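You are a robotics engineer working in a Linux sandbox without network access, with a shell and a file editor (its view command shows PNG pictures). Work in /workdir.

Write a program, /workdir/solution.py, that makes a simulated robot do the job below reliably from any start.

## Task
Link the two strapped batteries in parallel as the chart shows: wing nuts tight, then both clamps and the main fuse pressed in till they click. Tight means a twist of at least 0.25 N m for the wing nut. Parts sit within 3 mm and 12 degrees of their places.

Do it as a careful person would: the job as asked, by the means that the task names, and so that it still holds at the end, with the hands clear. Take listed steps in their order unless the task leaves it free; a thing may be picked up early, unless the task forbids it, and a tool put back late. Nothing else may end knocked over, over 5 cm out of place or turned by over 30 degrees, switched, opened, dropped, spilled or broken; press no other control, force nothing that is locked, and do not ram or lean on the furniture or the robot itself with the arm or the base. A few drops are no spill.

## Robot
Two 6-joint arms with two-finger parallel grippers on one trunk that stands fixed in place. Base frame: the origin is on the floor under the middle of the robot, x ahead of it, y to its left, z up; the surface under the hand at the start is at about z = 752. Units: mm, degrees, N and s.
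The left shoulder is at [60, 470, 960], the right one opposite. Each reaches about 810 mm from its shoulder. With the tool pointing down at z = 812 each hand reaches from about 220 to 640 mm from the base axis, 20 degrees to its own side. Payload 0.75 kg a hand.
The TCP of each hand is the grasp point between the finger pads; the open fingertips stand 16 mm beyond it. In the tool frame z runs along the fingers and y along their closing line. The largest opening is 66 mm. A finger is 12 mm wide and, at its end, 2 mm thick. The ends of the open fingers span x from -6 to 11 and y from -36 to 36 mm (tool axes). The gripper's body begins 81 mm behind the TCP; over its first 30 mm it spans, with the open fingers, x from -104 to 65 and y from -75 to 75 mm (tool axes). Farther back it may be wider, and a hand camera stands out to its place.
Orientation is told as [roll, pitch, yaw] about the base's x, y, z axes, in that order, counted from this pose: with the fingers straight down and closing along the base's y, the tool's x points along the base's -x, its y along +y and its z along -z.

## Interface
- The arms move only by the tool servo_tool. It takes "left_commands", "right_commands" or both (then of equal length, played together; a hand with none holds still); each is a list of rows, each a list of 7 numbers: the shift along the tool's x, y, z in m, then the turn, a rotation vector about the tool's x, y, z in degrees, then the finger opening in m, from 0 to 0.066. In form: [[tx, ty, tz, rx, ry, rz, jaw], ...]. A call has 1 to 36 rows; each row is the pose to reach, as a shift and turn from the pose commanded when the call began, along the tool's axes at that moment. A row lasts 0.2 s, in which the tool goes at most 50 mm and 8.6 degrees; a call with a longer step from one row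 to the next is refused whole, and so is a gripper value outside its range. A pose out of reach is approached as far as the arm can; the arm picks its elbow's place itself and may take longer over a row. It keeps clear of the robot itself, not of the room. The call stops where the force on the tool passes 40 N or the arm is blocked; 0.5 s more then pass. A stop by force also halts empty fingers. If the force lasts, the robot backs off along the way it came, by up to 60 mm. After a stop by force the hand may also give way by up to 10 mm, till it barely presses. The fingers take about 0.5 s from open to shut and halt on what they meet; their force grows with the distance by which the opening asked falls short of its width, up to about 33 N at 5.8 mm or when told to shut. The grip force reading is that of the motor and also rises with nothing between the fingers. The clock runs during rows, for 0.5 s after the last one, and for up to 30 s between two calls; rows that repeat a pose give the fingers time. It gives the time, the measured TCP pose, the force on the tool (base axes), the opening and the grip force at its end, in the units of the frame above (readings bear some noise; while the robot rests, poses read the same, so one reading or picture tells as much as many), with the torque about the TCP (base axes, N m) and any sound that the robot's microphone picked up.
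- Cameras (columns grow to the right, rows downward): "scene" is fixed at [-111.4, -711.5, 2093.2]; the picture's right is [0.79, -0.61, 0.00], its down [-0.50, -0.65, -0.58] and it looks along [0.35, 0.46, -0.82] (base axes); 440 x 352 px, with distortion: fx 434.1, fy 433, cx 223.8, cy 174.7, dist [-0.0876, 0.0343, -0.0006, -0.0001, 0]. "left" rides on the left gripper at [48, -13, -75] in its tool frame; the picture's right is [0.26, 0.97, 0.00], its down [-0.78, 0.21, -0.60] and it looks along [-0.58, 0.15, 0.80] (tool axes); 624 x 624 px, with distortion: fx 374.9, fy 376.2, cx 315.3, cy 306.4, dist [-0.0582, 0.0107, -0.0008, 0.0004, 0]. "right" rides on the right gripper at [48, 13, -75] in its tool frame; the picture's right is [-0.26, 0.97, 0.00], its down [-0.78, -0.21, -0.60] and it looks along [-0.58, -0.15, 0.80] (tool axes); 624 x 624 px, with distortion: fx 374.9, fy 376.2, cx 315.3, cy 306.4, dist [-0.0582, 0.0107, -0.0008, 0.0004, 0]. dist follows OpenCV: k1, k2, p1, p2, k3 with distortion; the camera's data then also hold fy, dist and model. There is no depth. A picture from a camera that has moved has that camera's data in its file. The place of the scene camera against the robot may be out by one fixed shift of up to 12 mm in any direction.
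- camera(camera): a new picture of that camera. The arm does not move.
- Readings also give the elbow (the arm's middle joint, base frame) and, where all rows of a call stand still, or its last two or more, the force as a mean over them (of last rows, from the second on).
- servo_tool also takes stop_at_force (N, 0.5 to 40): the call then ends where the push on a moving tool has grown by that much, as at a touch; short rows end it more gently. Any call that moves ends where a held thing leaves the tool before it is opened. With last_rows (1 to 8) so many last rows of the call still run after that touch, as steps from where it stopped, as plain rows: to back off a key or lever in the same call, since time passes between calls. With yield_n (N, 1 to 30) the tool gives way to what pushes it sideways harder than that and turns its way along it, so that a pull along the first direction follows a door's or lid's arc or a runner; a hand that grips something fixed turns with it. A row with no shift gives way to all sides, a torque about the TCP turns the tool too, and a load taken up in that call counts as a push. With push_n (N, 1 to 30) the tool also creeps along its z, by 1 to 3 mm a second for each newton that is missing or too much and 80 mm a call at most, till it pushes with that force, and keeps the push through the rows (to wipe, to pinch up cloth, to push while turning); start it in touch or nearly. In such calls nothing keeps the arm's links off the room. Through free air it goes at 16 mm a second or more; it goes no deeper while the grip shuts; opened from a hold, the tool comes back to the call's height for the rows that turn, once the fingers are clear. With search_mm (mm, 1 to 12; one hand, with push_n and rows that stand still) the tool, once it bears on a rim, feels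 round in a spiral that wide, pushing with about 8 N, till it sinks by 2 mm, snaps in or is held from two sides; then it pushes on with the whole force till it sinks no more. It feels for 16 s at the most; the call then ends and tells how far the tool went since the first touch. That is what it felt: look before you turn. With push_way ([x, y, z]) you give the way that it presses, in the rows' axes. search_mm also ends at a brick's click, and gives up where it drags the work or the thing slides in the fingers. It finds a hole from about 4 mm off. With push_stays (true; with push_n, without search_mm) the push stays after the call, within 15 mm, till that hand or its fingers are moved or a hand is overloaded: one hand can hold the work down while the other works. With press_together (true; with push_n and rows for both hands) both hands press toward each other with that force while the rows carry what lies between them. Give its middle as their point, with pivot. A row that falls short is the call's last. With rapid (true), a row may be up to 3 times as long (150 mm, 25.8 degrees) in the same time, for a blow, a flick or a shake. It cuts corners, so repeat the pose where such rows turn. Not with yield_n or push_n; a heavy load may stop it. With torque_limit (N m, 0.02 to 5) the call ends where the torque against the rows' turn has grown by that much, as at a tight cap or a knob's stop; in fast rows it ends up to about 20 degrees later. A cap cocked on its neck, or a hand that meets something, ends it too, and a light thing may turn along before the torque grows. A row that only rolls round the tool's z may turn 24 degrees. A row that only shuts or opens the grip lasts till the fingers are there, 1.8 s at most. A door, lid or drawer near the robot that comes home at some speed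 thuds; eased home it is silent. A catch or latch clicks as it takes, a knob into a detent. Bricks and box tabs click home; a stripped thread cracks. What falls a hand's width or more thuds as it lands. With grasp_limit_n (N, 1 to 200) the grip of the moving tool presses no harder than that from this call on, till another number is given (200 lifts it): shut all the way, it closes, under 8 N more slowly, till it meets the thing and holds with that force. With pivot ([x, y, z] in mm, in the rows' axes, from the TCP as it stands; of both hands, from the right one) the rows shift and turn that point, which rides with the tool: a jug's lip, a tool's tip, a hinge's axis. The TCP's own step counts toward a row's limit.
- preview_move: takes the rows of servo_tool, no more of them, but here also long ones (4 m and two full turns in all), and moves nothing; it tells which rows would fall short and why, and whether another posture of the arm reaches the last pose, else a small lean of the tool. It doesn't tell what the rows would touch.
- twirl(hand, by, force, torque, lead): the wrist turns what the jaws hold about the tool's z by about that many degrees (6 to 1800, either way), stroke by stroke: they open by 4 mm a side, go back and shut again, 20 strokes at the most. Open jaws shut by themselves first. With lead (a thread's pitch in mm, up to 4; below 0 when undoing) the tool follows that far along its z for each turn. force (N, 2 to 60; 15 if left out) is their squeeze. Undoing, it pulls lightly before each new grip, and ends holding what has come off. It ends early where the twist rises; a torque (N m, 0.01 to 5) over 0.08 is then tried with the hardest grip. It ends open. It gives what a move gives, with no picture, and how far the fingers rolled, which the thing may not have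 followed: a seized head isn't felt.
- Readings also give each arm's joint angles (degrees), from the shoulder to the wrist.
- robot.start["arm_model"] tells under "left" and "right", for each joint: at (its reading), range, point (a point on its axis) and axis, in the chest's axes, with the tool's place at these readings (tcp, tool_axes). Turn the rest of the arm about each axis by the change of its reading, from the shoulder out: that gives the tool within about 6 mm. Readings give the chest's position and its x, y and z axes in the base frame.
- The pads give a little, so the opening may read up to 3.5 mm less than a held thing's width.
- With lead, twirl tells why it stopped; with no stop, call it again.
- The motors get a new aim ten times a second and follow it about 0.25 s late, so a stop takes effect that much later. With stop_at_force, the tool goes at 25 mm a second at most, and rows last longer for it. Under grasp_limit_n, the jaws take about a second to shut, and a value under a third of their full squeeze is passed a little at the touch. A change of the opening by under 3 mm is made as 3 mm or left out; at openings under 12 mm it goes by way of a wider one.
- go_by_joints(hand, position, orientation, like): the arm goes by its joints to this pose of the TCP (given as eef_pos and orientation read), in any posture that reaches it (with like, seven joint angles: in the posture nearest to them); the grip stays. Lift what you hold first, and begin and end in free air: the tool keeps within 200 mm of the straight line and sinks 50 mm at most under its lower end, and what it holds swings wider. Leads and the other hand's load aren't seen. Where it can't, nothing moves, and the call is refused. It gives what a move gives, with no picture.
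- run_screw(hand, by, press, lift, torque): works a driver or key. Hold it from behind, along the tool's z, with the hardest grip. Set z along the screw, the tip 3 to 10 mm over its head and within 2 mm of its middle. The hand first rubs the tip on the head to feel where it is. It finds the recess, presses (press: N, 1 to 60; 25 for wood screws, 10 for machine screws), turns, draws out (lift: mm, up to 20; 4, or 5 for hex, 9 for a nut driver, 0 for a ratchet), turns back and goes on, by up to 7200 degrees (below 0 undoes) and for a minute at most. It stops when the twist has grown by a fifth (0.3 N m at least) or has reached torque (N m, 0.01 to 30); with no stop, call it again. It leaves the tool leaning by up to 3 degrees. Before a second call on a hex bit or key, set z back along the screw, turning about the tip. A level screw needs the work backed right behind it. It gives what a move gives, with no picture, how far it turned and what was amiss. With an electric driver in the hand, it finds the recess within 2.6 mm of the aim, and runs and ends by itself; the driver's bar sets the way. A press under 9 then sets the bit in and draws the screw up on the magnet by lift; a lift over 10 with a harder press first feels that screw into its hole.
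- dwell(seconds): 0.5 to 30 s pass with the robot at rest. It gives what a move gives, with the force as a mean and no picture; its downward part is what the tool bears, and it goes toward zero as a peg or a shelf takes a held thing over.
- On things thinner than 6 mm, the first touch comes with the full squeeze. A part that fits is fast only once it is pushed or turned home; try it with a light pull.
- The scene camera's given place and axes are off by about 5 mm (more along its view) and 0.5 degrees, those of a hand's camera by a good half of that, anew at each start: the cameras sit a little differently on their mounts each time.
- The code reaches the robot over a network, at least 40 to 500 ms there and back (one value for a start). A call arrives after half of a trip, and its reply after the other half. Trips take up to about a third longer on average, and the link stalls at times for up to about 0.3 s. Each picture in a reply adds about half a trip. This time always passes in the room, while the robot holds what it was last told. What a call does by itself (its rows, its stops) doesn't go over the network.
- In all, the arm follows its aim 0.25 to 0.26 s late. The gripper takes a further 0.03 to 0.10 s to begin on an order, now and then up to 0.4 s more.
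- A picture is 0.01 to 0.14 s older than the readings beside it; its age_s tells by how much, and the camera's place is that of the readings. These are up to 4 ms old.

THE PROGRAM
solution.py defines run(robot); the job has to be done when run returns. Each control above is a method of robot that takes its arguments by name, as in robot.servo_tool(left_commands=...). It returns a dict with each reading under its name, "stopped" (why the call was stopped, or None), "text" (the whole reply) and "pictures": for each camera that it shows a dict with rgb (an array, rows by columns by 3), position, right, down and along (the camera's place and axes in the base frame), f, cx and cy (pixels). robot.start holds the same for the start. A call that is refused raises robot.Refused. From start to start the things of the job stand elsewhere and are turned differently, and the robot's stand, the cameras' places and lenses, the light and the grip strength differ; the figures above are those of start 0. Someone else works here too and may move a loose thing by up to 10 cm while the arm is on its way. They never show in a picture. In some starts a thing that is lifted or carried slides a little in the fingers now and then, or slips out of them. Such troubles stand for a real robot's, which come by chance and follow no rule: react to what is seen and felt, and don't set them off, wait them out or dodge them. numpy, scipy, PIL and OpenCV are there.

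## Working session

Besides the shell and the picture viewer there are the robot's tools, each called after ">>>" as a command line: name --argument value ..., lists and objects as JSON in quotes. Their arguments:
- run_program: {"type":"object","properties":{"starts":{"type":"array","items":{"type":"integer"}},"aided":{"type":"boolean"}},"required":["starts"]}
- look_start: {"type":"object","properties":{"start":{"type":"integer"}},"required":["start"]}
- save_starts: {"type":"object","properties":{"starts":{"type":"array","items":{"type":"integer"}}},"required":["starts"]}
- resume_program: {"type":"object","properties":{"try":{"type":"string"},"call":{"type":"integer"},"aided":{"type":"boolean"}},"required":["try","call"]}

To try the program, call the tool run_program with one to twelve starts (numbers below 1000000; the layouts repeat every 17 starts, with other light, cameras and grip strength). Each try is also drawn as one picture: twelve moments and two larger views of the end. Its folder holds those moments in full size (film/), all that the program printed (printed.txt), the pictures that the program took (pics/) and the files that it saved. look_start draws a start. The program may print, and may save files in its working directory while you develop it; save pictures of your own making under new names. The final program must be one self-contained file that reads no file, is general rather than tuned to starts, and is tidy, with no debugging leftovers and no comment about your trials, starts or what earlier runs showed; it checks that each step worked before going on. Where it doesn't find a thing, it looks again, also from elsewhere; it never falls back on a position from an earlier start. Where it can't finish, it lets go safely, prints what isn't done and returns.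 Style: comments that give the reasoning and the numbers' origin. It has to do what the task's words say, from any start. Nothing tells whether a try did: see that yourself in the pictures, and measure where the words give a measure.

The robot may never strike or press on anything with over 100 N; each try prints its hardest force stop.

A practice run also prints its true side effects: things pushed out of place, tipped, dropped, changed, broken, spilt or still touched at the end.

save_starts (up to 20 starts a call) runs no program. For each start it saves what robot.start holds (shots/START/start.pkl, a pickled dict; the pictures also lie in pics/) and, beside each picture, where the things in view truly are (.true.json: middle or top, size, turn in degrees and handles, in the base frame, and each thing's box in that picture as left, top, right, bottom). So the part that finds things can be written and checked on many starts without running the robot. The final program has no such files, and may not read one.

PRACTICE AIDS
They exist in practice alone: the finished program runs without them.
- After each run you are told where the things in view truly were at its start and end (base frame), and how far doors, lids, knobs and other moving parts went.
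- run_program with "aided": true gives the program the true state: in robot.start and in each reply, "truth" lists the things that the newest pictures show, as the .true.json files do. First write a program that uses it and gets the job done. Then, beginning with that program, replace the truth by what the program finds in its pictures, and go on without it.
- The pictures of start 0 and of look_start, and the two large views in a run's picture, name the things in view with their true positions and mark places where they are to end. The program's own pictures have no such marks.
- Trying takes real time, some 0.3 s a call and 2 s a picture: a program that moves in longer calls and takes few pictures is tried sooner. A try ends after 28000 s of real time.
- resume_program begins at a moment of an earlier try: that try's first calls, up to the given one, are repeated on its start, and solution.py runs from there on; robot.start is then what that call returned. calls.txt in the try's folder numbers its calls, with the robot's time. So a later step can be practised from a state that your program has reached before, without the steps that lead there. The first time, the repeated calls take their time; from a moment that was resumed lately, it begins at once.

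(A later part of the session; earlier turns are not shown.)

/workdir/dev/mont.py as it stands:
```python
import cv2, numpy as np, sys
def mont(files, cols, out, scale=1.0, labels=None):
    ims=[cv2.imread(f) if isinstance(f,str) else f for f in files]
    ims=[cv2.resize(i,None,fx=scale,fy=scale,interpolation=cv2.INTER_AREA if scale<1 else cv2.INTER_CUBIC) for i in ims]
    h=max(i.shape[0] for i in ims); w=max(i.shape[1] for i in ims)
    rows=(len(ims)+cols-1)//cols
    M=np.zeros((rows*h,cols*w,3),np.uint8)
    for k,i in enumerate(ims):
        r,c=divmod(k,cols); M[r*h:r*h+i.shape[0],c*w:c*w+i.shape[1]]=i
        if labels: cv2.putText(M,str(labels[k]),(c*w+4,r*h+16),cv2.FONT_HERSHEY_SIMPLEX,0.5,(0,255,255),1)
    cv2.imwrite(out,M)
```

>>> run_program --starts '[229,230,231,232,233,234,235,236,237,238,239,240]'

```text
start 229: the program ran to its end; ended at 1523 s after 1057 calls; force stops 0; side effects: none; picture: runs/059_start229/film.png
truly, at the start (base frame, mm): red ring lug middle [321.0, -178.0, 746.0], turned -128.0 degrees; red ring lug middle [294.0, -339.0, 746.0], turned 108.0 degrees; black ring lug middle [321.0, 599.0, 746.0], turned -68.0 degrees; black ring lug middle [305.0, 437.0, 746.0], turned 56.0 degrees; wing nut middle [492.0, -154.0, 751.0], turned -34.0 degrees; wing nut middle [350.0, -274.0, 751.0], turned 39.0 degrees; red push-on clamp middle [652.0, -398.0, 752.0], turned -178.0 degrees; wing nut middle [392.0, 384.0, 751.0], turned -20.0 degrees; wing nut middle [455.0, 451.0, 751.0], turned 27.0 degrees; black push-on clamp middle [643.0, 611.0, 752.0], turned 6.0 degrees; main fuse middle [626.0, 544.0, 759.0], turned -6.0 degrees; red link middle [282.0, -254.0, 745.0]
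truly, at the end (base frame, mm): red ring lug middle [327.0, 38.0, 929.0], turned 117.0 degrees; black ring lug middle [614.0, 202.0, 929.0], turned -63.0 degrees; black ring lug middle [614.0, 38.0, 929.0], turned 62.0 degrees; wing nut middle [335.0, 20.0, 937.0], turned -70.0 degrees; wing nut middle [605.0, 20.0, 937.0], turned -88.0 degrees; red push-on clamp middle [395.0, 6.0, 935.0], turned -90.0 degrees; wing nut middle [605.0, 220.0, 937.0], turned 42.0 degrees; black push-on clamp middle [545.0, 234.0, 935.0], turned -89.0 degrees; main fuse middle [675.0, -194.0, 779.0], turned -90.0 degrees; red link middle [301.0, 120.0, 928.0]; red feed middle [467.0, -146.0, 817.0]; black feed middle [544.0, 387.0, 840.0]; black link middle [639.0, 120.0, 928.0]
All done.

start 230: the program ran to its end; ended at 1395 s after 1028 calls; force stops 0; side effects: none; picture: runs/059_start230/film.png
truly, at the start (base frame, mm): red ring lug middle [283.0, -250.0, 746.0], turned -123.0 degrees; red ring lug middle [269.0, -413.0, 746.0], turned 113.0 degrees; black ring lug middle [273.0, 515.0, 746.0], turned -67.0 degrees; black ring lug middle [260.0, 352.0, 746.0], turned 57.0 degrees; wing nut middle [346.0, -251.0, 751.0], turned 5.0 degrees; wing nut middle [464.0, -189.0, 751.0], turned -18.0 degrees; red push-on clamp middle [607.0, -436.0, 752.0], turned -176.0 degrees; wing nut middle [371.0, 344.0, 751.0], turned 14.0 degrees; wing nut middle [419.0, 396.0, 751.0], turned -8.0 degrees; black push-on clamp middle [597.0, 587.0, 752.0], turned -3.0 degrees; main fuse middle [560.0, 477.0, 759.0], turned 4.0 degrees; red link middle [251.0, -329.0, 745.0]; black link middle [292.0, 431.0, 745.0]
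truly, at the end (base frame, mm): red ring lug middle [276.0, 152.0, 929.0], turned -117.0 degrees; red ring lug middle [276.0, -12.0, 929.0], turned 117.0 degrees; black ring lug middle [564.0, 151.0, 929.0], turned -63.0 degrees; black ring lug middle [564.0, -12.0, 929.0], turned 62.0 degrees; wing nut middle [555.0, -30.0, 937.0], turned -93.0 degrees; wing nut middle [285.0, -30.0, 937.0], turned -57.0 degrees; red push-on clamp middle [345.0, -44.0, 935.0], turned -90.0 degrees; wing nut middle [555.0, 170.0, 937.0], turned 37.0 degrees; wing nut middle [285.0, 170.0, 937.0], turned 108.0 degrees; black push-on clamp middle [495.0, 184.0, 935.0], turned -92.0 degrees; main fuse middle [625.0, -244.0, 779.0], turned -90.0 degrees; red link middle [251.0, 70.0, 928.0]; red feed middle [418.0, -197.0, 817.0]; black feed middle [495.0, 342.0, 841.0]; black link middle [589.0, 70.0, 928.0]
Trouble with the nut on the left + stud: the wing nut did not run down tight.
All done.

start 231: the program ran to its end; ended at 1320 s after 950 calls; force stops 0; side effects: none; picture: runs/059_start231/film.png
truly, at the start (base frame, mm): red ring lug middle [366.0, -229.0, 746.0], turned -102.0 degrees; red ring lug middle [410.0, -386.0, 746.0], turned 133.0 degrees; black ring lug middle [319.0, 562.0, 746.0], turned -49.0 degrees; black ring lug middle [355.0, 402.0, 746.0], turned 75.0 degrees; wing nut middle [310.0, -131.0, 751.0], turned 24.0 degrees; wing nut middle [518.0, -154.0, 751.0], turned 48.0 degrees; red push-on clamp middle [666.0, -359.0, 752.0], turned -172.0 degrees; wing nut middle [453.0, 360.0, 751.0], turned 18.0 degrees; wing nut middle [426.0, 440.0, 751.0], turned -4.0 degrees; black push-on clamp middle [623.0, 625.0, 752.0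], turned 3.0 degrees; main fuse middle [553.0, 396.0, 759.0], turned 15.0 degrees; fuse rest middle [554.0, 395.0, 746.0], turned 15.0 degrees; black link middle [362.0, 488.0, 745.0]; black feed middle [532.0, 517.0, 745.0]
truly, at the end (base frame, mm): red ring lug middle [326.0, 202.0, 929.0], turned -117.0 degrees; red ring lug middle [327.0, 38.0, 929.0], turned 117.0 degrees; black ring lug middle [614.0, 202.0, 929.0], turned -63.0 degrees; black ring lug middle [614.0, 38.0, 929.0], turned 62.0 degrees; wing nut middle [605.0, 20.0, 937.0], turned -71.0 degrees; wing nut middle [335.0, 20.0, 937.0], turned -61.0 degrees; red push-on clamp middle [396.0, 6.0, 935.0], turned -88.0 degrees; wing nut middle [335.0, 220.0, 937.0], turned 16.0 degrees; wing nut middle [605.0, 220.0, 937.0], turned 172.0 degrees; black push-on clamp middle [545.0, 234.0, 935.0], turned -91.0 degrees; main fuse middle [675.0, -194.0, 779.0], turned 90.0 degrees; red link middle [301.0, 120.0, 928.0]; red feed middle [472.0, -149.0, 822.0]; black feed middle [542.0, 386.0, 841.0]; fuse rest middle [554.0, 395.0, 746.0], turned 15.0 degrees; black link middle [639.0, 120.0, 928.0]
All done.

start 232: the program ran to its end; ended at 1566 s after 1100 calls; force stops 0; side effects: none; picture: runs/059_start232/film.png
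truly, at the start (base frame, mm): red ring lug middle [316.0, -365.0, 746.0], turned -113.0 degrees; red ring lug middle [331.0, -527.0, 746.0], turned 123.0 degrees; black ring lug middle [391.0, 412.0, 746.0], turned -86.0 degrees; black ring lug middle [326.0, 262.0, 746.0], turned 39.0 degrees; wing nut middle [436.0, -362.0, 751.0], turned -28.0 degrees; wing nut middle [532.0, -468.0, 751.0], turned 22.0 degrees; red push-on clamp middle [676.0, -544.0, 752.0], turned 174.0 degrees; wing nut middle [289.0, 196.0, 751.0], turned -27.0 degrees; wing nut middle [348.0, 169.0, 751.0], turned 45.0 degrees; black push-on clamp middle [618.0, 451.0, 752.0], turned 6.0 degrees; main fuse middle [607.0, 349.0, 759.0], turned 1.0 degrees; black link middle [382.0, 327.0, 745.0]
truly, at the end (base frame, mm): red ring lug middle [326.0, 2.0, 929.0], turned -117.0 degrees; red ring lug middle [327.0, -162.0, 929.0], turned 117.0 degrees; black ring lug middle [616.0, 3.0, 929.0], turned -61.0 degrees; black ring lug middle [614.0, -162.0, 929.0], turned 63.0 degrees; wing nut middle [335.0, -180.0, 937.0], turned 102.0 degrees; wing nut middle [605.0, -180.0, 937.0], turned -132.0 degrees; red push-on clamp middle [395.0, -194.0, 935.0], turned -89.0 degrees; wing nut middle [605.0, 20.0, 937.0], turned 27.0 degrees; wing nut middle [335.0, 20.0, 937.0], turned 178.0 degrees; black push-on clamp middle [545.0, 34.0, 935.0], turned -90.0 degrees; main fuse middle [675.0, -395.0, 779.0], turned -90.0 degrees; red link middle [301.0, -80.0, 928.0]; red feed middle [477.0, -351.0, 825.0]; black feed middle [541.0, 189.0, 841.0]; black link middle [640.0, -79.0, 928.0]
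All done.

start 233: the program ran to its end; ended at 1736 s after 1038 calls; force stops 0; side effects: none; picture: runs/059_start233/film.png
truly, at the start (base frame, mm): red ring lug middle [298.0, -245.0, 746.0], turned -109.0 degrees; red ring lug middle [324.0, -406.0, 746.0], turned 127.0 degrees; black ring lug middle [324.0, 440.0, 746.0], turned -58.0 degrees; black ring lug middle [336.0, 277.0, 746.0], turned 66.0 degrees; wing nut middle [529.0, -317.0, 751.0], turned 6.0 degrees; wing nut middle [490.0, -239.0, 751.0], turned -19.0 degrees; red push-on clamp middle [677.0, -481.0, 752.0], turned -175.0 degrees; wing nut middle [433.0, 329.0, 751.0], turned 26.0 degrees; black push-on clamp middle [616.0, 487.0, 752.0], turned -2.0 degrees; main fuse middle [564.0, 285.0, 759.0], turned 5.0 degrees; red link middle [286.0, -330.0, 745.0]; black link middle [356.0, 360.0, 745.0]
truly, at the end (base frame, mm): red ring lug middle [326.0, -62.0, 929.0], turned 117.0 degrees; black ring lug middle [614.0, 101.0, 929.0], turned -63.0 degrees; black ring lug middle [614.0, -62.0, 929.0], turned 62.0 degrees; wing nut middle [335.0, -80.0, 937.0], turned -66.0 degrees; wing nut middle [605.0, -80.0, 937.0], turned -76.0 degrees; red push-on clamp middle [395.0, -94.0, 935.0], turned -91.0 degrees; wing nut middle [335.0, 120.0, 937.0], turned -176.0 degrees; wing nut middle [605.0, 120.0, 937.0], turned 29.0 degrees; black push-on clamp middle [545.0, 134.0, 935.0], turned -90.0 degrees; main fuse middle [675.0, -294.0, 779.0], turned 90.0 degrees; red link middle [301.0, 20.0, 928.0]; red feed middle [469.0, -248.0, 817.0]; black feed middle [540.0, 280.0, 839.0]; black link middle [640.0, 19.0, 928.0]
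All done.

start 234: the program ran to its end; ended at 1538 s after 1011 calls; force stops 0; side effects: none; picture: runs/059_start234/film.png
truly, at the start (base frame, mm): red ring lug middle [296.0, -269.0, 746.0], turned -120.0 degrees; red ring lug middle [291.0, -432.0, 746.0], turned 116.0 degrees; black ring lug middle [362.0, 480.0, 746.0], turned -77.0 degrees; black ring lug middle [321.0, 322.0, 746.0], turned 47.0 degrees; wing nut middle [524.0, -259.0, 751.0], turned 31.0 degrees; wing nut middle [547.0, -357.0, 751.0], turned 3.0 degrees; red push-on clamp middle [646.0, -478.0, 752.0], turned -179.0 degrees; wing nut middle [390.0, 362.0, 751.0], turned -6.0 degrees; wing nut middle [466.0, 295.0, 751.0], turned -19.0 degrees; black push-on clamp middle [651.0, 551.0, 752.0], turned 0.0 degrees; main fuse middle [656.0, 441.0, 759.0], turned 5.0 degrees; black link middle [366.0, 394.0, 745.0]; red link middle [268.0, -350.0, 745.0]
truly, at the end (base frame, mm): red ring lug middle [326.0, 102.0, 929.0], turned -117.0 degrees; red ring lug middle [326.0, -62.0, 929.0], turned 117.0 degrees; black ring lug middle [614.0, 102.0, 929.0], turned -63.0 degrees; black ring lug middle [614.0, -62.0, 929.0], turned 62.0 degrees; wing nut middle [335.0, -80.0, 937.0], turned 121.0 degrees; wing nut middle [605.0, -80.0, 937.0], turned -81.0 degrees; red push-on clamp middle [395.0, -94.0, 935.0], turned -89.0 degrees; wing nut middle [605.0, 120.0, 937.0], turned 12.0 degrees; wing nut middle [335.0, 120.0, 937.0], turned -171.0 degrees; black push-on clamp middle [545.0, 134.0, 935.0], turned -91.0 degrees; main fuse middle [675.0, -294.0, 779.0], turned -90.0 degrees; red link middle [301.0, 20.0, 928.0]; red feed middle [469.0, -246.0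, 819.0]; black feed middle [546.0, 294.0, 842.0]; black link middle [639.0, 20.0, 928.0]
All done.

start 235: the program ran to its end; ended at 1816 s after 995 calls; force stops 0; side effects: none; picture: runs/059_start235/film.png
truly, at the start (base frame, mm): red ring lug middle [332.0, -189.0, 746.0], turned -106.0 degrees; red ring lug middle [366.0, -349.0, 746.0], turned 130.0 degrees; black ring lug middle [311.0, 579.0, 746.0], turned -52.0 degrees; black ring lug middle [340.0, 418.0, 746.0], turned 72.0 degrees; wing nut middle [389.0, -151.0, 751.0], turned 22.0 degrees; wing nut middle [450.0, -172.0, 751.0], turned 13.0 degrees; red push-on clamp middle [686.0, -364.0, 752.0], turned 174.0 degrees; wing nut middle [480.0, 425.0, 751.0], turned 22.0 degrees; wing nut middle [423.0, 476.0, 751.0], turned -5.0 degrees; black push-on clamp middle [606.0, 629.0, 752.0], turned -6.0 degrees; main fuse middle [569.0, 535.0, 759.0], turned -8.0 degrees; red link middle [324.0, -274.0, 745.0]; black link middle [351.0, 503.0, 745.0]
truly, at the end (base frame, mm): red ring lug middle [326.0, 38.0, 929.0], turned 117.0 degrees; black ring lug middle [614.0, 202.0, 929.0], turned -62.0 degrees; black ring lug middle [614.0, 38.0, 929.0], turned 62.0 degrees; wing nut middle [605.0, 20.0, 937.0], turned -58.0 degrees; wing nut middle [335.0, 20.0, 937.0], turned -52.0 degrees; red push-on clamp middle [396.0, 6.0, 935.0], turned -86.0 degrees; wing nut middle [335.0, 220.0, 937.0], turned -167.0 degrees; wing nut middle [605.0, 220.0, 937.0], turned -138.0 degrees; black push-on clamp middle [545.0, 234.0, 935.0], turned -89.0 degrees; main fuse middle [675.0, -194.0, 779.0], turned -90.0 degrees; red link middle [301.0, 120.0, 928.0]; red feed middle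 [477.0, -151.0, 823.0]; black feed middle [536.0, 381.0, 839.0]; black link middle [639.0, 120.0, 928.0]
All done.

start 236: the program ran to its end; ended at 1496 s after 938 calls; force stops 0; side effects: none; picture: runs/059_start236/film.png
truly, at the start (base frame, mm): red ring lug middle [384.0, -225.0, 746.0], turned -115.0 degrees; red ring lug middle [393.0, -388.0, 746.0], turned 121.0 degrees; black ring lug middle [349.0, 504.0, 746.0], turned -43.0 degrees; black ring lug middle [403.0, 350.0, 746.0], turned 81.0 degrees; wing nut middle [491.0, -220.0, 751.0], turned -6.0 degrees; wing nut middle [481.0, -293.0, 751.0], turned 47.0 degrees; red push-on clamp middle [723.0, -402.0, 752.0], turned -174.0 degrees; wing nut middle [603.0, 326.0, 751.0], turned 10.0 degrees; wing nut middle [480.0, 374.0, 751.0], turned 47.0 degrees; black push-on clamp middle [697.0, 591.0, 752.0], turned 5.0 degrees; main fuse middle [654.0, 485.0, 759.0], turned -31.0 degrees; red link middle [363.0, -308.0, 745.0]
truly, at the end (base frame, mm): red ring lug middle [377.0, -12.0, 929.0], turned 117.0 degrees; black ring lug middle [664.0, 152.0, 929.0], turned -63.0 degrees; black ring lug middle [664.0, -12.0, 929.0], turned 62.0 degrees; wing nut middle [385.0, -30.0, 937.0], turned 109.0 degrees; wing nut middle [655.0, -30.0, 937.0], turned 112.0 degrees; red push-on clamp middle [445.0, -44.0, 935.0], turned -89.0 degrees; wing nut middle [655.0, 170.0, 937.0], turned 45.0 degrees; black push-on clamp middle [595.0, 184.0, 935.0], turned -90.0 degrees; main fuse middle [725.0, -244.0, 779.0], turned -90.0 degrees; red link middle [351.0, 70.0, 928.0]; red feed middle [523.0, -201.0, 824.0]; black feed middle [595.0, 342.0, 840.0]; black link middle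 [689.0, 70.0, 928.0]
All done.

start 237: the program ran to its end; ended at 3291 s after 1931 calls; force stops 0; side effects: none; picture: runs/059_start237/film.png
truly, at the start (base frame, mm): red ring lug middle [290.0, -340.0, 746.0], turned -120.0 degrees; red ring lug middle [284.0, -503.0, 746.0], turned 115.0 degrees; black ring lug middle [337.0, 461.0, 746.0], turned -77.0 degrees; black ring lug middle [294.0, 304.0, 746.0], turned 47.0 degrees; wing nut middle [379.0, -304.0, 751.0], turned -31.0 degrees; wing nut middle [295.0, -418.0, 751.0], turned 30.0 degrees; red push-on clamp middle [621.0, -500.0, 752.0], turned 180.0 degrees; wing nut middle [428.0, 278.0, 751.0], turned -14.0 degrees; wing nut middle [397.0, 334.0, 751.0], turned -5.0 degrees; black push-on clamp middle [553.0, 475.0, 752.0], turned -4.0 degrees; main fuse middle [588.0, 402.0, 759.0], turned 28.0 degrees; red link middle [261.0, -420.0, 745.0]
truly, at the end (base frame, mm): red ring lug middle [276.0, 52.0, 929.0], turned -118.0 degrees; red ring lug middle [277.0, -112.0, 929.0], turned 117.0 degrees; black ring lug middle [564.0, 52.0, 929.0], turned -63.0 degrees; black ring lug middle [564.0, -112.0, 929.0], turned 62.0 degrees; wing nut middle [285.0, -130.0, 937.0], turned 116.0 degrees; wing nut middle [555.0, -130.0, 937.0], turned 103.0 degrees; red push-on clamp middle [621.0, -500.0, 752.0], turned 180.0 degrees; wing nut middle [285.0, 70.0, 938.0], turned -113.0 degrees; wing nut middle [555.0, 70.0, 937.0], turned 26.0 degrees; black push-on clamp middle [553.0, 475.0, 752.0], turned -4.0 degrees; main fuse middle [588.0, 402.0, 759.0], turned 28.0 degrees; red feed middle [485.0, -421.0, 745.0]; black feed middle [475.0, 368.0, 745.0]; fuse rest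 middle [589.0, 400.0, 746.0], turned 28.0 degrees; red link middle [251.0, -30.0, 927.0]
Trouble with the nut on the left + stud: the wing nut did not run down tight.
Trouble with the nut on the left + stud: the wing nut did not run down tight.
Trouble with the nut on the left + stud: the wing nut did not run down tight.
Trouble with the nut on the left + stud: the wing nut did not run down tight.
Trouble with the nut on the left + stud: the wing nut did not run down tight.
Not done: the nut on the left + stud; the red clamp; laying out the fuse; the black clamp; the fuse; standing back.

start 238: the program ran to its end; ended at 1700 s after 948 calls; force stops 0; side effects: none; picture: runs/059_start238/film.png
truly, at the start (base frame, mm): red ring lug middle [266.0, -259.0, 746.0], turned -95.0 degrees; red ring lug middle [331.0, -409.0, 746.0], turned 141.0 degrees; black ring lug middle [315.0, 541.0, 746.0], turned -69.0 degrees; black ring lug middle [296.0, 379.0, 746.0], turned 55.0 degrees; wing nut middle [365.0, -215.0, 751.0], turned -33.0 degrees; wing nut middle [363.0, -319.0, 751.0], turned 14.0 degrees; red push-on clamp middle [630.0, -429.0, 752.0], turned 174.0 degrees; wing nut middle [411.0, 356.0, 751.0], turned -22.0 degrees; wing nut middle [363.0, 401.0, 751.0], turned 5.0 degrees; black push-on clamp middle [607.0, 566.0, 752.0], turned 5.0 degrees; main fuse middle [583.0, 501.0, 759.0], turned -3.0 degrees; black link middle [331.0, 457.0, 745.0]
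truly, at the end (base frame, mm): red ring lug middle [276.0, 152.0, 929.0], turned -117.0 degrees; red ring lug middle [276.0, -12.0, 929.0], turned 117.0 degrees; black ring lug middle [564.0, 152.0, 929.0], turned -63.0 degrees; black ring lug middle [564.0, -12.0, 929.0], turned 62.0 degrees; wing nut middle [285.0, -30.0, 937.0], turned -56.0 degrees; wing nut middle [555.0, -30.0, 937.0], turned -70.0 degrees; red push-on clamp middle [345.0, -44.0, 935.0], turned -90.0 degrees; wing nut middle [285.0, 170.0, 937.0], turned -175.0 degrees; wing nut middle [555.0, 170.0, 937.0], turned 28.0 degrees; black push-on clamp middle [495.0, 184.0, 935.0], turned -91.0 degrees; main fuse middle [625.0, -244.0, 779.0], turned -90.0 degrees; red link middle [251.0, 70.0, 928.0]; red feed middle [423.0, -201.0, 821.0]; black feed middle [498.0, 341.0, 842.0]; black link middle [589.0, 70.0, 928.0]
All done.

start 239: the program ran to its end; ended at 1726 s after 1047 calls; force stops 0; side effects: none; picture: runs/059_start239/film.png
truly, at the start (base frame, mm): red ring lug middle [307.0, -295.0, 746.0], turned -101.0 degrees; red ring lug middle [355.0, -451.0, 746.0], turned 135.0 degrees; black ring lug middle [295.0, 517.0, 746.0], turned -57.0 degrees; black ring lug middle [308.0, 354.0, 746.0], turned 67.0 degrees; wing nut middle [542.0, -240.0, 751.0], turned 10.0 degrees; wing nut middle [416.0, -371.0, 751.0], turned 12.0 degrees; red push-on clamp middle [644.0, -511.0, 752.0], turned -173.0 degrees; wing nut middle [437.0, 287.0, 751.0], turned -30.0 degrees; wing nut middle [450.0, 444.0, 751.0], turned -19.0 degrees; black push-on clamp middle [637.0, 518.0, 752.0], turned 5.0 degrees; main fuse middle [636.0, 436.0, 759.0], turned 1.0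 degrees; black link middle [327.0, 438.0, 745.0]; black feed middle [538.0, 414.0, 745.0]
truly, at the end (base frame, mm): red ring lug middle [326.0, 102.0, 929.0], turned -117.0 degrees; red ring lug middle [326.0, -62.0, 929.0], turned 117.0 degrees; black ring lug middle [615.0, 101.0, 929.0], turned -63.0 degrees; black ring lug middle [614.0, -62.0, 929.0], turned 61.0 degrees; wing nut middle [605.0, -80.0, 937.0], turned -84.0 degrees; wing nut middle [335.0, -80.0, 937.0], turned -69.0 degrees; red push-on clamp middle [395.0, -94.0, 935.0], turned -90.0 degrees; wing nut middle [335.0, 120.0, 937.0], turned -21.0 degrees; wing nut middle [605.0, 120.0, 937.0], turned -144.0 degrees; black push-on clamp middle [545.0, 134.0, 935.0], turned -91.0 degrees; main fuse middle [675.0, -294.0, 779.0], turned -90.0 degrees; red link middle [301.0, 20.0, 928.0]; red feed middle [464.0, -242.0, 814.0]; black feed middle [545.0, 289.0, 842.0]; black link middle [640.0, 20.0, 928.0]
All done.

start 240: the program ran to its end; ended at 1448 s after 1012 calls; force stops 0; side effects: none; picture: runs/059_start240/film.png
truly, at the start (base frame, mm): red ring lug middle [364.0, -407.0, 746.0], turned -104.0 degrees; red ring lug middle [404.0, -566.0, 746.0], turned 132.0 degrees; black ring lug middle [324.0, 412.0, 746.0], turned -53.0 degrees; black ring lug middle [350.0, 251.0, 746.0], turned 71.0 degrees; wing nut middle [431.0, -415.0, 751.0], turned 30.0 degrees; wing nut middle [289.0, -345.0, 751.0], turned 38.0 degrees; red push-on clamp middle [634.0, -577.0, 752.0], turned -180.0 degrees; wing nut middle [482.0, 190.0, 751.0], turned -2.0 degrees; wing nut middle [409.0, 189.0, 751.0], turned -13.0 degrees; black push-on clamp middle [620.0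, 457.0, 752.0], turned -8.0 degrees; main fuse middle [568.0, 318.0, 759.0], turned -5.0 degrees; red link middle [359.0, -493.0, 745.0]; black link middle [362.0, 336.0, 745.0]
truly, at the end (base frame, mm): red ring lug middle [326.0, 2.0, 929.0], turned -117.0 degrees; red ring lug middle [327.0, -162.0, 929.0], turned 117.0 degrees; black ring lug middle [615.0, 1.0, 929.0], turned -62.0 degrees; black ring lug middle [615.0, -163.0, 929.0], turned 62.0 degrees; wing nut middle [335.0, -180.0, 937.0], turned -87.0 degrees; wing nut middle [605.0, -180.0, 937.0], turned -91.0 degrees; red push-on clamp middle [395.0, -194.0, 935.0], turned -89.0 degrees; wing nut middle [335.0, 20.0, 937.0], turned -172.0 degrees; wing nut middle [605.0, 20.0, 937.0], turned 27.0 degrees; black push-on clamp middle [545.0, 34.0, 935.0], turned -91.0 degrees; main fuse middle [675.0, -395.0, 779.0], turned -90.0 degrees; red link middle [301.0, -80.0, 928.0]; red feed middle [469.0, -346.0, 820.0]; black feed middle [538.0, 187.0, 841.0]; black link middle [641.0, -81.0, 928.0]
All done.
```

View /workdir/runs/059_start237/film.png

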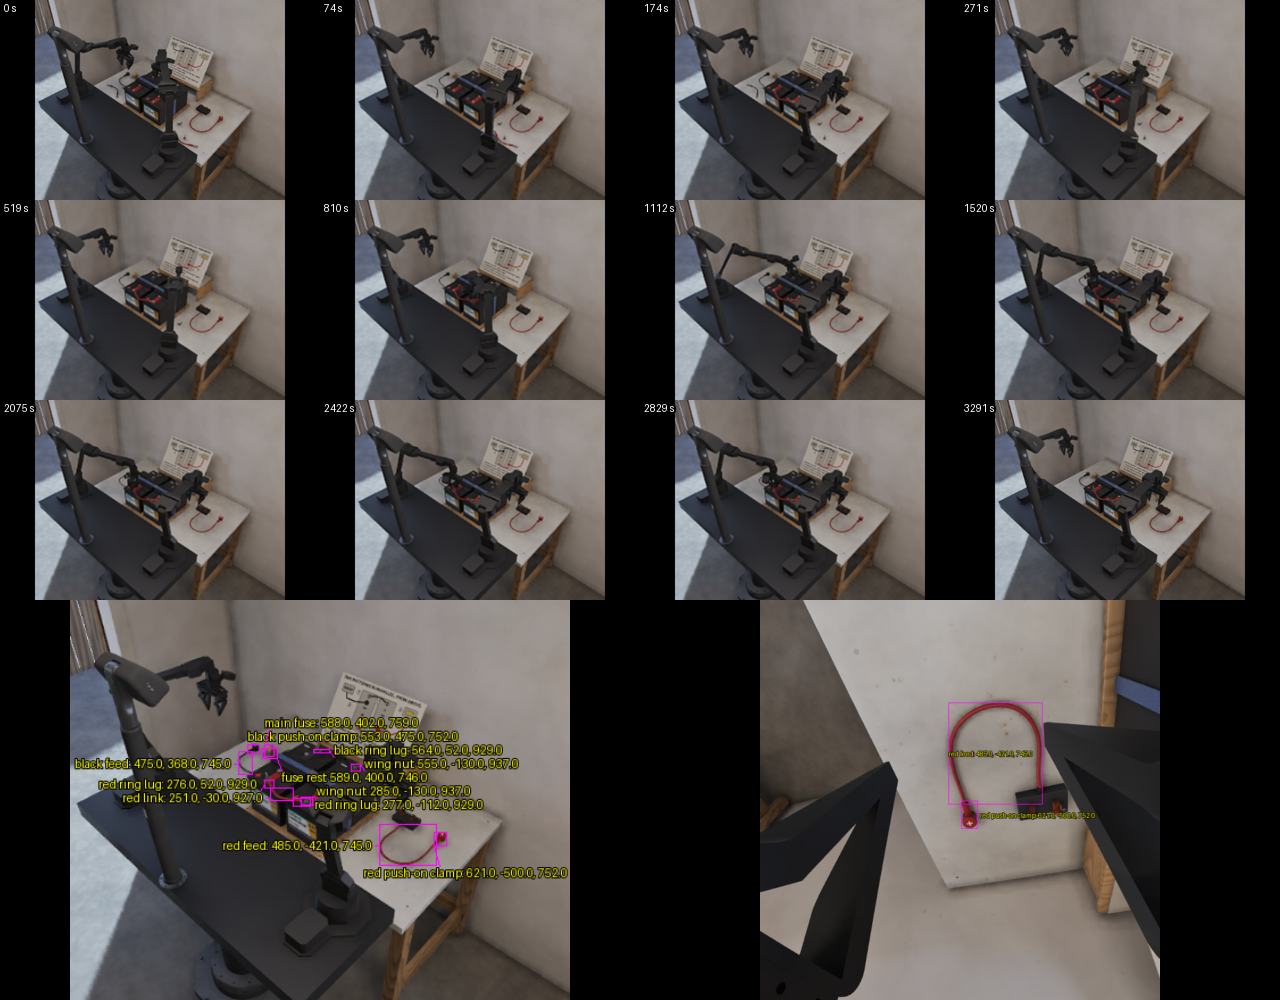

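```bash
cd /workdir; cat dev/t11.py | head -40; cat dev/use.sh; sed -n 1,5p runs/059_start237/calls.txt | cut -c1-300; grep -c . runs/059_start237/calls.txt; grep -n "torque_limit" runs/059_start237/calls.txt | cut -c1-120 | awk 'NR%6==0' | head -40
```

```text
from harness import *
run=sorted(glob.glob(f'/workdir/runs/{sys.argv[1]}*'))[0];h=sys.argv[2]
S=set()
for x in sys.argv[3:]: S|=set(range(int(x.split('-')[0]),int(x.split('-')[-1])+1))
for n,name,a,r in records(run+'/log2.pkl'):
    if n in S and name!='camera':
        rows=a.get(h+'_commands');l=np.array(rows[-1]) if rows else None
        print(n,name[:5],{k:v for k,v in a.items() if k not in(h+'_commands','push_way')},'' if l is None else (len(rows),(read_pose(r,h)[:3,:3]@l[:3]*1000).round(1).tolist(),round(l[6]*1000)),r[h+'_eef_pos'],r[h+'_contact_force'],r[h+'_gripper_width'],r['stopped'] or '')
#!/bin/bash
# use.sh EXP [RUN CALL]
R=None; [ -n "$2" ] && R="'$(basename $(ls -d /workdir/runs/$2*))'"
cat > /workdir/solution.py <<F
import sys; sys.path.insert(0,'/workdir/dev')
from harness import *
$(cat /workdir/dev/$1.py)
def run(robot): launch(robot,main,$R,${3:-0})
F
1 2.5 s servo_tool
2 4.2 s servo_tool
3 5.4 s dwell
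4 5.6 s camera
5 6.9 s servo_tool
1931
```

```bash
cd /workdir && cat src/p5_motion.py
```

```text
# ------------------------------------------------------------------ moving the arms

class Trouble(Exception):
    """A step didn't work out."""


def read_pose(reply, hand):
    rotation = Rotation.from_euler("xyz", reply[hand + "_orientation"], degrees=True).as_matrix()
    return pose(reply[hand + "_eef_pos"], rotation @ DOWN)


def between(start, end, fraction):
    return nudged(start, fraction * change_to(start, end))


def interpolated(start, end, shift, spin):
    """Poses from after start up to end, in equal steps of at most shift mm and spin degrees."""
    change = change_to(start, end)
    count = int(np.ceil(max(1, norm(change[:3]) / shift, norm(change[3:]) / spin) - 1e-6))
    return [between(start, end, k / count) for k in range(1, count + 1)]


# The joints are springs with dry friction. Each comes to rest short of its command by its dead band
# and sags under the weight beyond it; both were fitted to the readings of small free moves (degrees).
DEAD_BAND = np.array([0.38, 0.68, 0.34, 0.12, 0.06, 0.3])
STIFFNESS = np.array([1.4, 8.2, 8.2, 1.4, 1.4, 0.4])    # N m a degree, from pushes against fixed things
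FINGERTIP = np.array([5.0, 0.0, FINGER_TIP_Z])


def sag(joints):
    q = np.radians(joints)
    upper, lower = _about_y(q[1]), _about_y(q[1] + q[2])
    hand = 0.085 * (lower @ _about_z(q[3]) @ _about_y(q[4]))[:, 2]
    fore = 0.45 * lower[0, 2] + hand[0]
    roll = np.cross(lower[:, 2], hand)[2]
    pitch = np.cross(lower @ _about_z(q[3]) @ Y, hand)[2]
    return np.array([0, -1.65 * (0.002 * (upper @ UPPER_ARM)[0] + fore), -1.6 * fore, 10 * roll, 10 * pitch, 0])


def dead_band(step):
    """After a fast step the arm's swing carries the first joint over more than half of its dead band."""
    return DEAD_BAND * np.r_[1 - 0.3 * min(abs(step[0]), 2), np.ones(5)]


def by_wrist(hand, tool, joints, point, place):
    """The pose that brings a point of the tool to a place with the two shoulder joints at rest.
    They have the widest dead bands, so small or quick moves are best made without them."""
    level = tool[:3, 1]

    def miss(q):
        moved = forward(hand, np.r_[joints[:2], q])
        return np.r_[at(moved, point) - place, 100 * moved[:3, 0] @ level]
    joints = backward(hand, tool, joints)
    q = joints[2:].copy()
    for _ in range(5):
        now = miss(q)
        slope = np.array([miss(q + step) - now for step in 0.01 * np.eye(4)]).T / 0.01
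        q -= np.linalg.solve(slope.T @ slope + 1e-3 * np.eye(4), slope.T @ now)
    return forward(hand, np.r_[joints[:2], q])


# One row: the pose that is wanted (true), the pose that is commanded for it, and the opening.
Row = namedtuple("Row", "aim command jaw")


class Rig:
    """The robot with its latest readings and its calibration."""

    def __init__(self, robot):
        self.robot = robot
        self.reply = robot.start
        self.snaps = self.pops = 0       # how often something has been heard to snap in, and to come off
        self.calibration = Calibration({
            hand: inv(read_pose(robot.start, hand)) @ camera_pose(robot.start["pictures"][hand]) for hand in HANDS})
        self.left, self.right = Arm(self, "left"), Arm(self, "right")

    def call(self, name, **arguments):
        try:
            self.reply = getattr(self.robot, name)(**arguments)
        except self.robot.Refused as refusal:
            raise Trouble(f"the robot refused a move: {refusal}") from refusal
        self.listen(self.reply)
        return self.reply

    def listen(self, reply):
        sounds = [line for line in reply["text"].splitlines() if "heard" in line]
        self.snaps += any("snap" in line or "click" in line for line in sounds)
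        self.pops += any("pop" in line for line in sounds)

    def play(self, paths, free=True, **options):
        """Sends {arm: rows} in calls of up to 36 rows. Gives why it stopped, or None.
        A free move touches nothing, so that its miss tells where the command really is."""
        length = max(len(rows) for rows in paths.values())
        paths = {arm: rows + rows[-1:] * (length - len(rows)) for arm, rows in paths.items()}
        before = {arm: arm.solve(arm.read) for arm in paths}
        for first in range(0, length, 36):
            parts = {arm: rows[first:first + 36] for arm, rows in paths.items()}
            commands = {arm.hand + "_commands": [arm.numbers(row) for row in rows] for arm, rows in parts.items()}
            stopped = self.call("servo_tool", **commands, **options)["stopped"]
            lost = [arm for arm in paths if stopped or f"{arm.hand} hand out of reach" in self.reply["text"]]
            for arm, rows in parts.items():
                arm.aim, arm.commanded, arm.jaw = rows[-1]
            if lost:
                break
        for arm, rows in paths.items():
            if arm in lost:
                arm.lose_track()
            elif free and arm.force[2] < 7:             # friction alone reads up to 5 N upward
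                arm.keep_track(before[arm], rows[:first + 36])
        return stopped


class Arm:
    """One arm. Poses are true ones (calibrated), apart from read and commanded, which are the motors'."""

    def __init__(self, rig, hand):
        self.rig, self.hand, self.side = rig, hand, SIDE[hand]
        self.jaw, self.balance = min(self.opening, 66.0), None
        self.lose_track()
        self.commanded[:3, :3] = DOWN           # the arms begin with the fingers told to point straight down

    @property
    def read(self):
        return read_pose(self.rig.reply, self.hand)

    @property
    def joints(self):
        return np.delete(np.array(self.rig.reply[self.hand + "_joint angles"], float), 2)

    @property
    def opening(self):
        return self.rig.reply[self.hand + "_gripper_width"]

    @property
    def force(self):
        return np.array(self.rig.reply[self.hand + "_contact_force"], float)

    @property
    def torque(self):
        return np.array(self.rig.reply[self.hand + "_ft_torque"], float)

    @property
    def tool(self):
        return self.rig.calibration.true_tool(self.hand, self.read, self.joints)

    @property
    def last(self):
        return Row(self.aim, self.commanded, self.jaw)

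    def solve(self, tool):
        return backward(self.hand, tool, self.joints)

    def look(self):
        # The soft arm swings on after a move, and a picture is older than the pose that comes with it.
        self.rig.call("dwell", seconds=0.5)
        reply = self.rig.robot.camera(camera=self.hand)
        self.rig.listen(reply)
        picture = reply["pictures"][self.hand]
        if self.balance is None:                # the first look is at the table
            self.balance = white_balance(picture["rgb"])
        picture = dict(picture, rgb=np.clip(np.rint(picture["rgb"] * self.balance), 0, 255).astype(np.uint8))
        return View(picture, self.rig.calibration, self.hand, self.joints, self.opening)

    def numbers(self, row):
        step = inv(self.commanded) @ row.command
        return [float(v) for v in (*step[:3, 3] / 1000, *turn_of(step[:3, :3]), np.clip(row.jaw, 0, 66) / 1000)]

    def rest(self, command, like):
        """Where the joints would come to rest under a command, if they had no friction."""
        joints = backward(self.hand, command, like)
        return joints - sag(joints)

    def lose_track(self):
        """Rows count from the commanded pose, which no reading gives; after a stop it has to be guessed."""
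        joints = self.solve(self.read)
        self.aim, self.commanded, self.doubt = self.tool, forward(self.hand, joints + sag(joints)), 1.0

    def keep_track(self, joints, rows):
        """Corrects the guess of the commanded pose by how far the joints ended from where they should."""
        for row in rows:
            rest = self.rest(row.command, joints)
            band = dead_band(rest - joints)
            joints = np.clip(joints, rest - band, rest + band)
        miss = np.clip(joints - backward(self.hand, self.read, joints), -3 * self.doubt, 3 * self.doubt)
        command = backward(self.hand, self.commanded, joints)
        self.commanded = (forward(self.hand, command - self.doubt * miss) @ inv(forward(self.hand, command))
                          @ self.commanded)
        self.doubt = max(0.4, 0.75 * self.doubt)

    def rows(self, targets, jaw=None, speed=36.0, spin=7.5):
        """Rows from the present aim through these poses, of about speed mm and spin degrees each, led by
        the joints' sag and friction."""
        rows, last = [], self.last
        jaw = last.jaw if jaw is None else jaw
        joints = self.solve(self.read)
        lead = np.clip((self.rest(last.command, joints) - joints) / DEAD_BAND, -1, 1)
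        for target in targets:
            for aim in interpolated(last.aim, target, speed, spin):
                step = backward(self.hand, self.rig.calibration.read_tool(self.hand, aim, joints), joints) - joints
                # A step of under 0.1 degrees is lost in the scatter of the friction: the lead changes gradually.
                joints, lead = joints + step, np.clip(lead + step / 0.05, -1, 1)
                command = forward(self.hand, joints + sag(joints) + lead * dead_band(step))
                rows += [Row(aim, part, jaw) for part in interpolated(last.command, command, 49.0, 8.4)]
                last = rows[-1]
        return rows

    def go(self, *targets, jaw=None, speed=36.0, spin=7.5, **options):
        return self.rig.play({self: self.rows(targets, jaw, speed, spin)}, **options)

    def settle(self, target, point=FINGERTIP, tolerance=0.7, tries=3):
        """Corrects what is left of the miss of a point of the tool after a free move to the target."""
        place = at(target, point)
        for _ in range(tries):
            miss = norm(place - at(self.tool, point))
            if miss < tolerance:
                break
            self.go(target if miss > 3.5 else by_wrist(self.hand, self.tool, self.joints, point, place))
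        self.aim = shifted(self.tool, place - at(self.tool, point))

    def grip(self, jaw, **options):
        return self.rig.play({self: [self.last._replace(jaw=jaw)]}, free=False, **options)

    def roll(self, base, start, end, jaw, step=23.5, **options):
        """Turns the last joint alone, between two angles that count from a row."""
        spins = [upright(0 * Z, angle) for angle in np.linspace(start, end, int(abs(end - start) / step) + 2)[1:]]
        rows = [Row(base.aim @ spin, base.command @ spin, jaw) for spin in spins]
        return self.rig.play({self: rows}, free=False, **options)

    def relax(self):
        """Takes the lead against friction off the command. A rolling wrist shakes the other joints through
        their dead bands, and the hand would creep after that lead by up to 8 mm."""
        joints = self.solve(self.read)
        self.rig.play({self: [Row(self.tool, forward(self.hand, joints + sag(joints)), self.jaw)]}, free=False)

    def press(self, force, along=-Z, **options):
        """Presses for two seconds and keeps the pressure."""
        self.rig.play({self: [self.last] * 10}, free=False, push_n=force,
                      push_way=[float(v) for v in along @ self.commanded[:3, :3]], **options)
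        self.lose_track()

    def ease(self, axes=(1, 1, 1)):
        """Takes the pressure off along these axes. After a press the command lies centimetres from the hand,
        which would spring there as the fingers open; how far follows from the force and the joints' stiffness."""
        for _ in range(6):
            force, joints = self.force * axes, self.solve(self.read)
            if norm(force) < 3:
                break
            tips = np.array([forward(self.hand, joints + step)[:3, 3] for step in np.r_[np.eye(6), np.zeros((1, 6))]])
            levers = tips[:6] - tips[6]                                     # mm a degree
            shift = (np.degrees(levers) @ force / 1000 / STIFFNESS) @ levers
            # A hand that can't turn is stiffer than this, so each step goes only part of the way.
            eased = shifted(self.commanded, 0.6 * shift / max(1, norm(shift) / 25))
            self.rig.play({self: [Row(self.aim, eased, self.jaw)]}, free=False)
            note(".", "ease", force, shift, self.force, self.tool[:3, 3])
        self.lose_track()
```

```bash
cd /workdir && python - <<'E'
import re
L=[l.split() for l in open('runs/059_start237/calls.txt')]
cams=[(int(l[0]),float(l[1])) for l in L if l[3]=='camera']
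for i,(n,t) in enumerate(cams):
    if t>1250: print(i,n,t,end=' | ')
E
echo; cat dev/pics.py; ls runs/059_start237/pics | tail -4; sed -n '/def fit_nut/,$p' src/p8_nuts.py
```

```text
168 784 1256.4 | 169 856 1386.0 | 170 930 1517.6 | 171 1005 1649.4 | 172 1011 1660.2 | 173 1014 1663.7 | 174 1088 1795.2 | 175 1162 1926.4 | 176 1237 2058.5 | 177 1243 2069.5 | 178 1246 2073.1 | 179 1320 2204.6 | 180 1393 2335.4 | 181 1468 2467.1 | 182 1474 2478.1 | 183 1477 2481.8 | 184 1550 2612.2 | 185 1623 2743.0 | 186 1698 2876.3 | 187 1704 2887.2 | 188 1707 2890.9 | 189 1781 3022.3 | 190 1854 3152.4 | 191 1928 3284.2 | 
# pics.py RUN idx... [-c u,v,h] [-s] [-n]: pictures of an unaided run
import sys,glob,cv2,numpy as np,os; sys.path.insert(0,'/workdir/dev')
from mont import mont
a=sys.argv[1:];o={}
while len(a)>2 and a[-2] in('-c','-s','-n'): o[a[-2]]=a[-1];a=a[:-2]
run=glob.glob(f'/workdir/runs/{a[0]}*')[0];num=lambda f:int(os.path.basename(f).split('_')[0])
S=set()
for x in a[1:]: S|=set(range(int(x.split('-')[0]),int(x.split('-')[-1])+1))
F=sorted((f for f in glob.glob(run+'/pics/*.png') if num(f) in S and 'scene' not in f),key=num);ims=[]
for f in F:
    im=cv2.rotate((255*(cv2.imread(f)/255.)**.75).astype(np.uint8),cv2.ROTATE_180)
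    if '-c' in o: u,v,h=map(int,o['-c'].split(','));im=im[max(0,v-h):v+h,max(0,u-h):u+h]
    ims.append(im)
mont(ims,int(o.get('-n',min(4,len(ims)))),'/workdir/view/a.png',float(o.get('-s',.5)),[os.path.basename(f)[:-4] for f in F])
918_left.json
918_left.png
993_left.json
993_left.png
    def fit_nut(self, arm, end):
        place = stud(arm, end)
        nut = self.nut_on(arm, place)[0] if self.retry else None
        if nut is None:
            nut = self.start_nut(arm, place)
        tight = self.stroke_down(arm, nut) if end > 0 else self.fork_down(arm, nut)
        self.rise(arm, 15)
        nut, height = self.nut_on(arm, place)
        if not tight or nut is None or height > (NUT_REST + NUT_SEAT) / 2:
            raise Trouble("the wing nut did not run down tight")
        self.occupy(place, WING_TIP, NUT_SEAT + WING_TOP)
        self.park(arm)
```

```bash
cd /workdir && python dev/pics.py 059_start237 784 856 930 1005 1011 1014 1088 1243 -s .5 -n 4; sed -n 770,870p runs/059_start237/calls.txt | awk '{printf "%s:%s%s ",$1,$2,substr($4,1,1)}'
```

```text
770:1230.9s 771:1233.6s 772:1234.8d 773:1235.0c 774:1245.3s 775:1246.6d 776:1246.8c 777:1249.2s 778:1250.1s 779:1251.2s 780:1252.6s 781:1253.5s 782:1254.9s 783:1256.2d 784:1256.4c 785:1258.9s 786:1260.0s 787:1260.9s 788:1262.2s 789:1263.3s 790:1265.4s 791:1266.6s 792:1269.1s 793:1270.2s 794:1272.8s 795:1273.9s 796:1276.4s 797:1277.6s 798:1280.2s 799:1281.4s 800:1283.9s 801:1285.0s 802:1287.6s 803:1288.8s 804:1291.3s 805:1292.4s 806:1295.0s 807:1296.1s 808:1298.7s 809:1299.8s 810:1302.5s 811:1303.6s 812:1306.3s 813:1307.4s 814:1310.0s 815:1311.1s 816:1313.6s 817:1314.8s 818:1317.3s 819:1318.4s 820:1321.0s 821:1322.1s 822:1324.7s 823:1325.8s 824:1328.5s 825:1329.6s 826:1332.1s 827:1333.3s 828:1335.8s 829:1337.0s 830:1339.5s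 831:1340.6s 832:1343.2s 833:1344.3s 834:1346.8s 835:1347.9s 836:1350.5s 837:1351.6s 838:1354.2s 839:1355.4s 840:1357.9s 841:1359.0s 842:1361.7s 843:1363.3s 844:1365.8s 845:1367.0s 846:1369.7s 847:1370.8s 848:1373.4s 849:1374.5s 850:1377.2s 851:1378.3s 852:1379.2s 853:1380.8s 854:1384.5s 855:1385.8d 856:1386.0c 857:1388.6s 858:1389.5s 859:1390.4s 860:1391.4s 861:1392.5s 862:1394.2s 863:1395.4s 864:1398.0s 865:1399.2s 866:1401.7s 867:1402.9s 868:1405.4s 869:1406.7s 870:1409.2s Traceback (most recent call last):
  File "/workdir/dev/pics.py", line 14, in <module>
    mont(ims,int(o.get('-n',min(4,len(ims)))),'/workdir/view/a.png',float(o.get('-s',.5)),[os.path.basename(f)[:-4] for f in F])
    ~~~~^^^^^^^^^^^^^^^^^^^^^^^^^^^^^^^^^^^^^^^^^^^^^^^^^^^^^^^^^^^^^^^^^^^^^^^^^^^^^^^^^^^^^^^^^^^^^^^^^^^^^^^^^^^^^^^^^^^^^^^^
  File "/workdir/dev/mont.py", line 5, in mont
    h=max(i.shape[0] for i in ims); w=max(i.shape[1] for i in ims)
ValueError: max() iterable argument is empty
```

View /workdir/view/a.png

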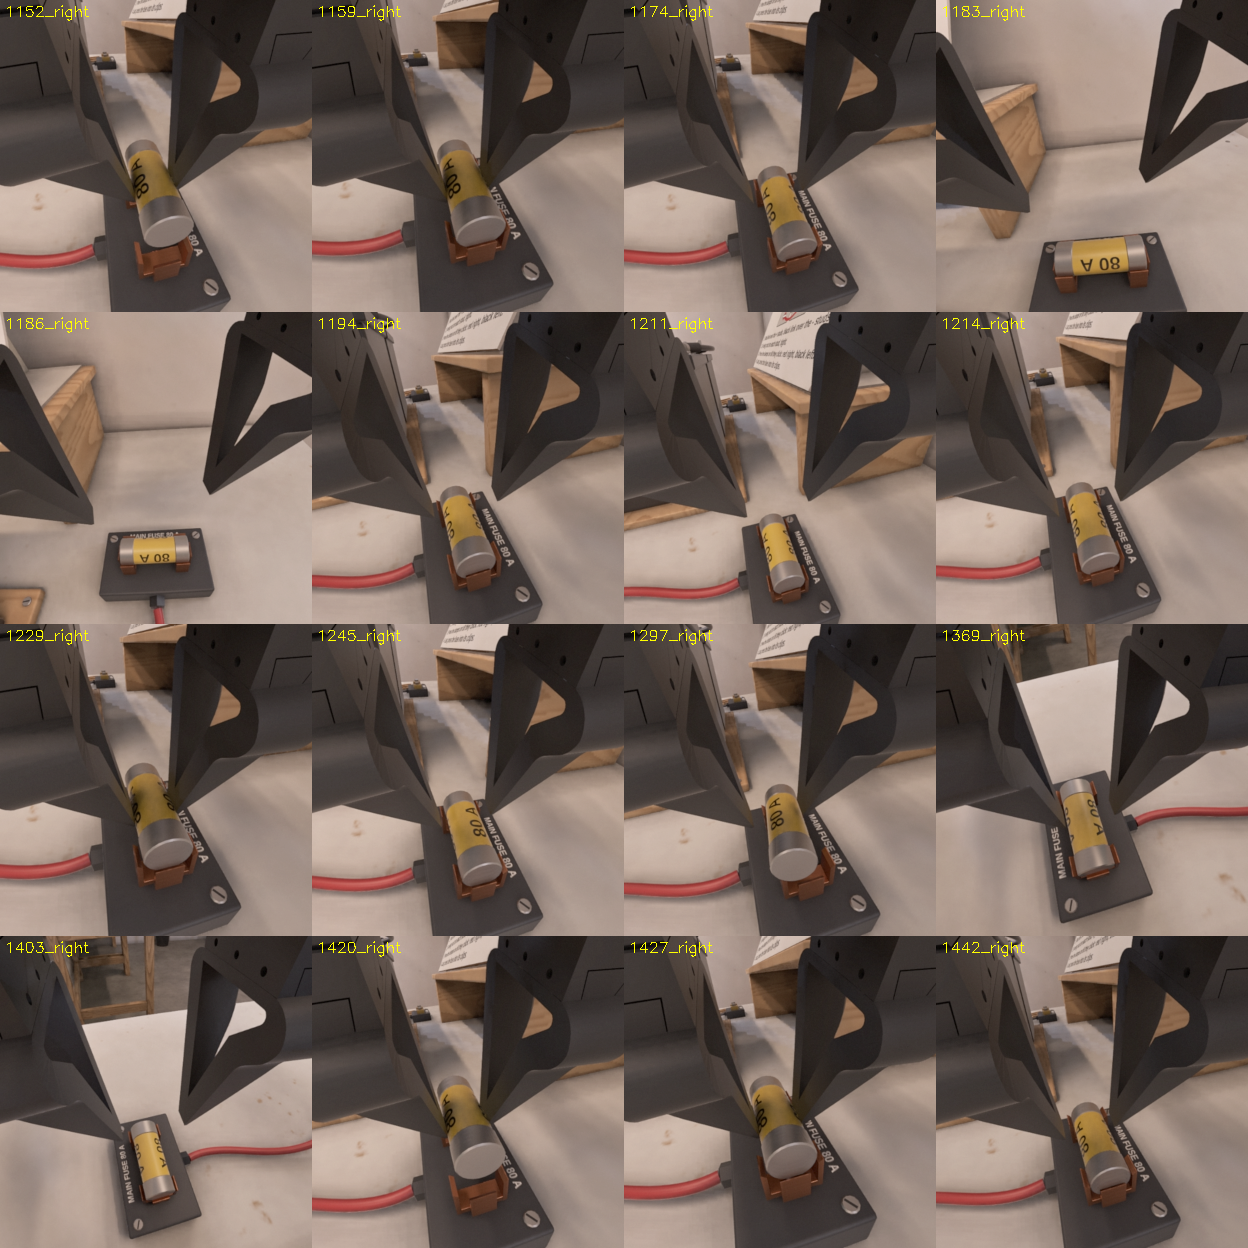

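```bash
cd /workdir && ls runs/059_start237/pics | grep png | sed 's/_.*//' | sort -n | tail -30 | tr '\n' ' '; N=$(ls runs/059_start237/pics | grep png | sed 's/_.*//' | sort -n | tail -26 | head -12 | tr '\n' ' '); python dev/pics.py 059_start237 $N -s .5 -n 4
```

```text
813 816 821 825 833 836 844 918 993 1070 1076 1079 1155 1230 1306 1312 1315 1391 1465 1541 1547 1550 1624 1698 1774 1780 1783 1858 1932 2006 
```

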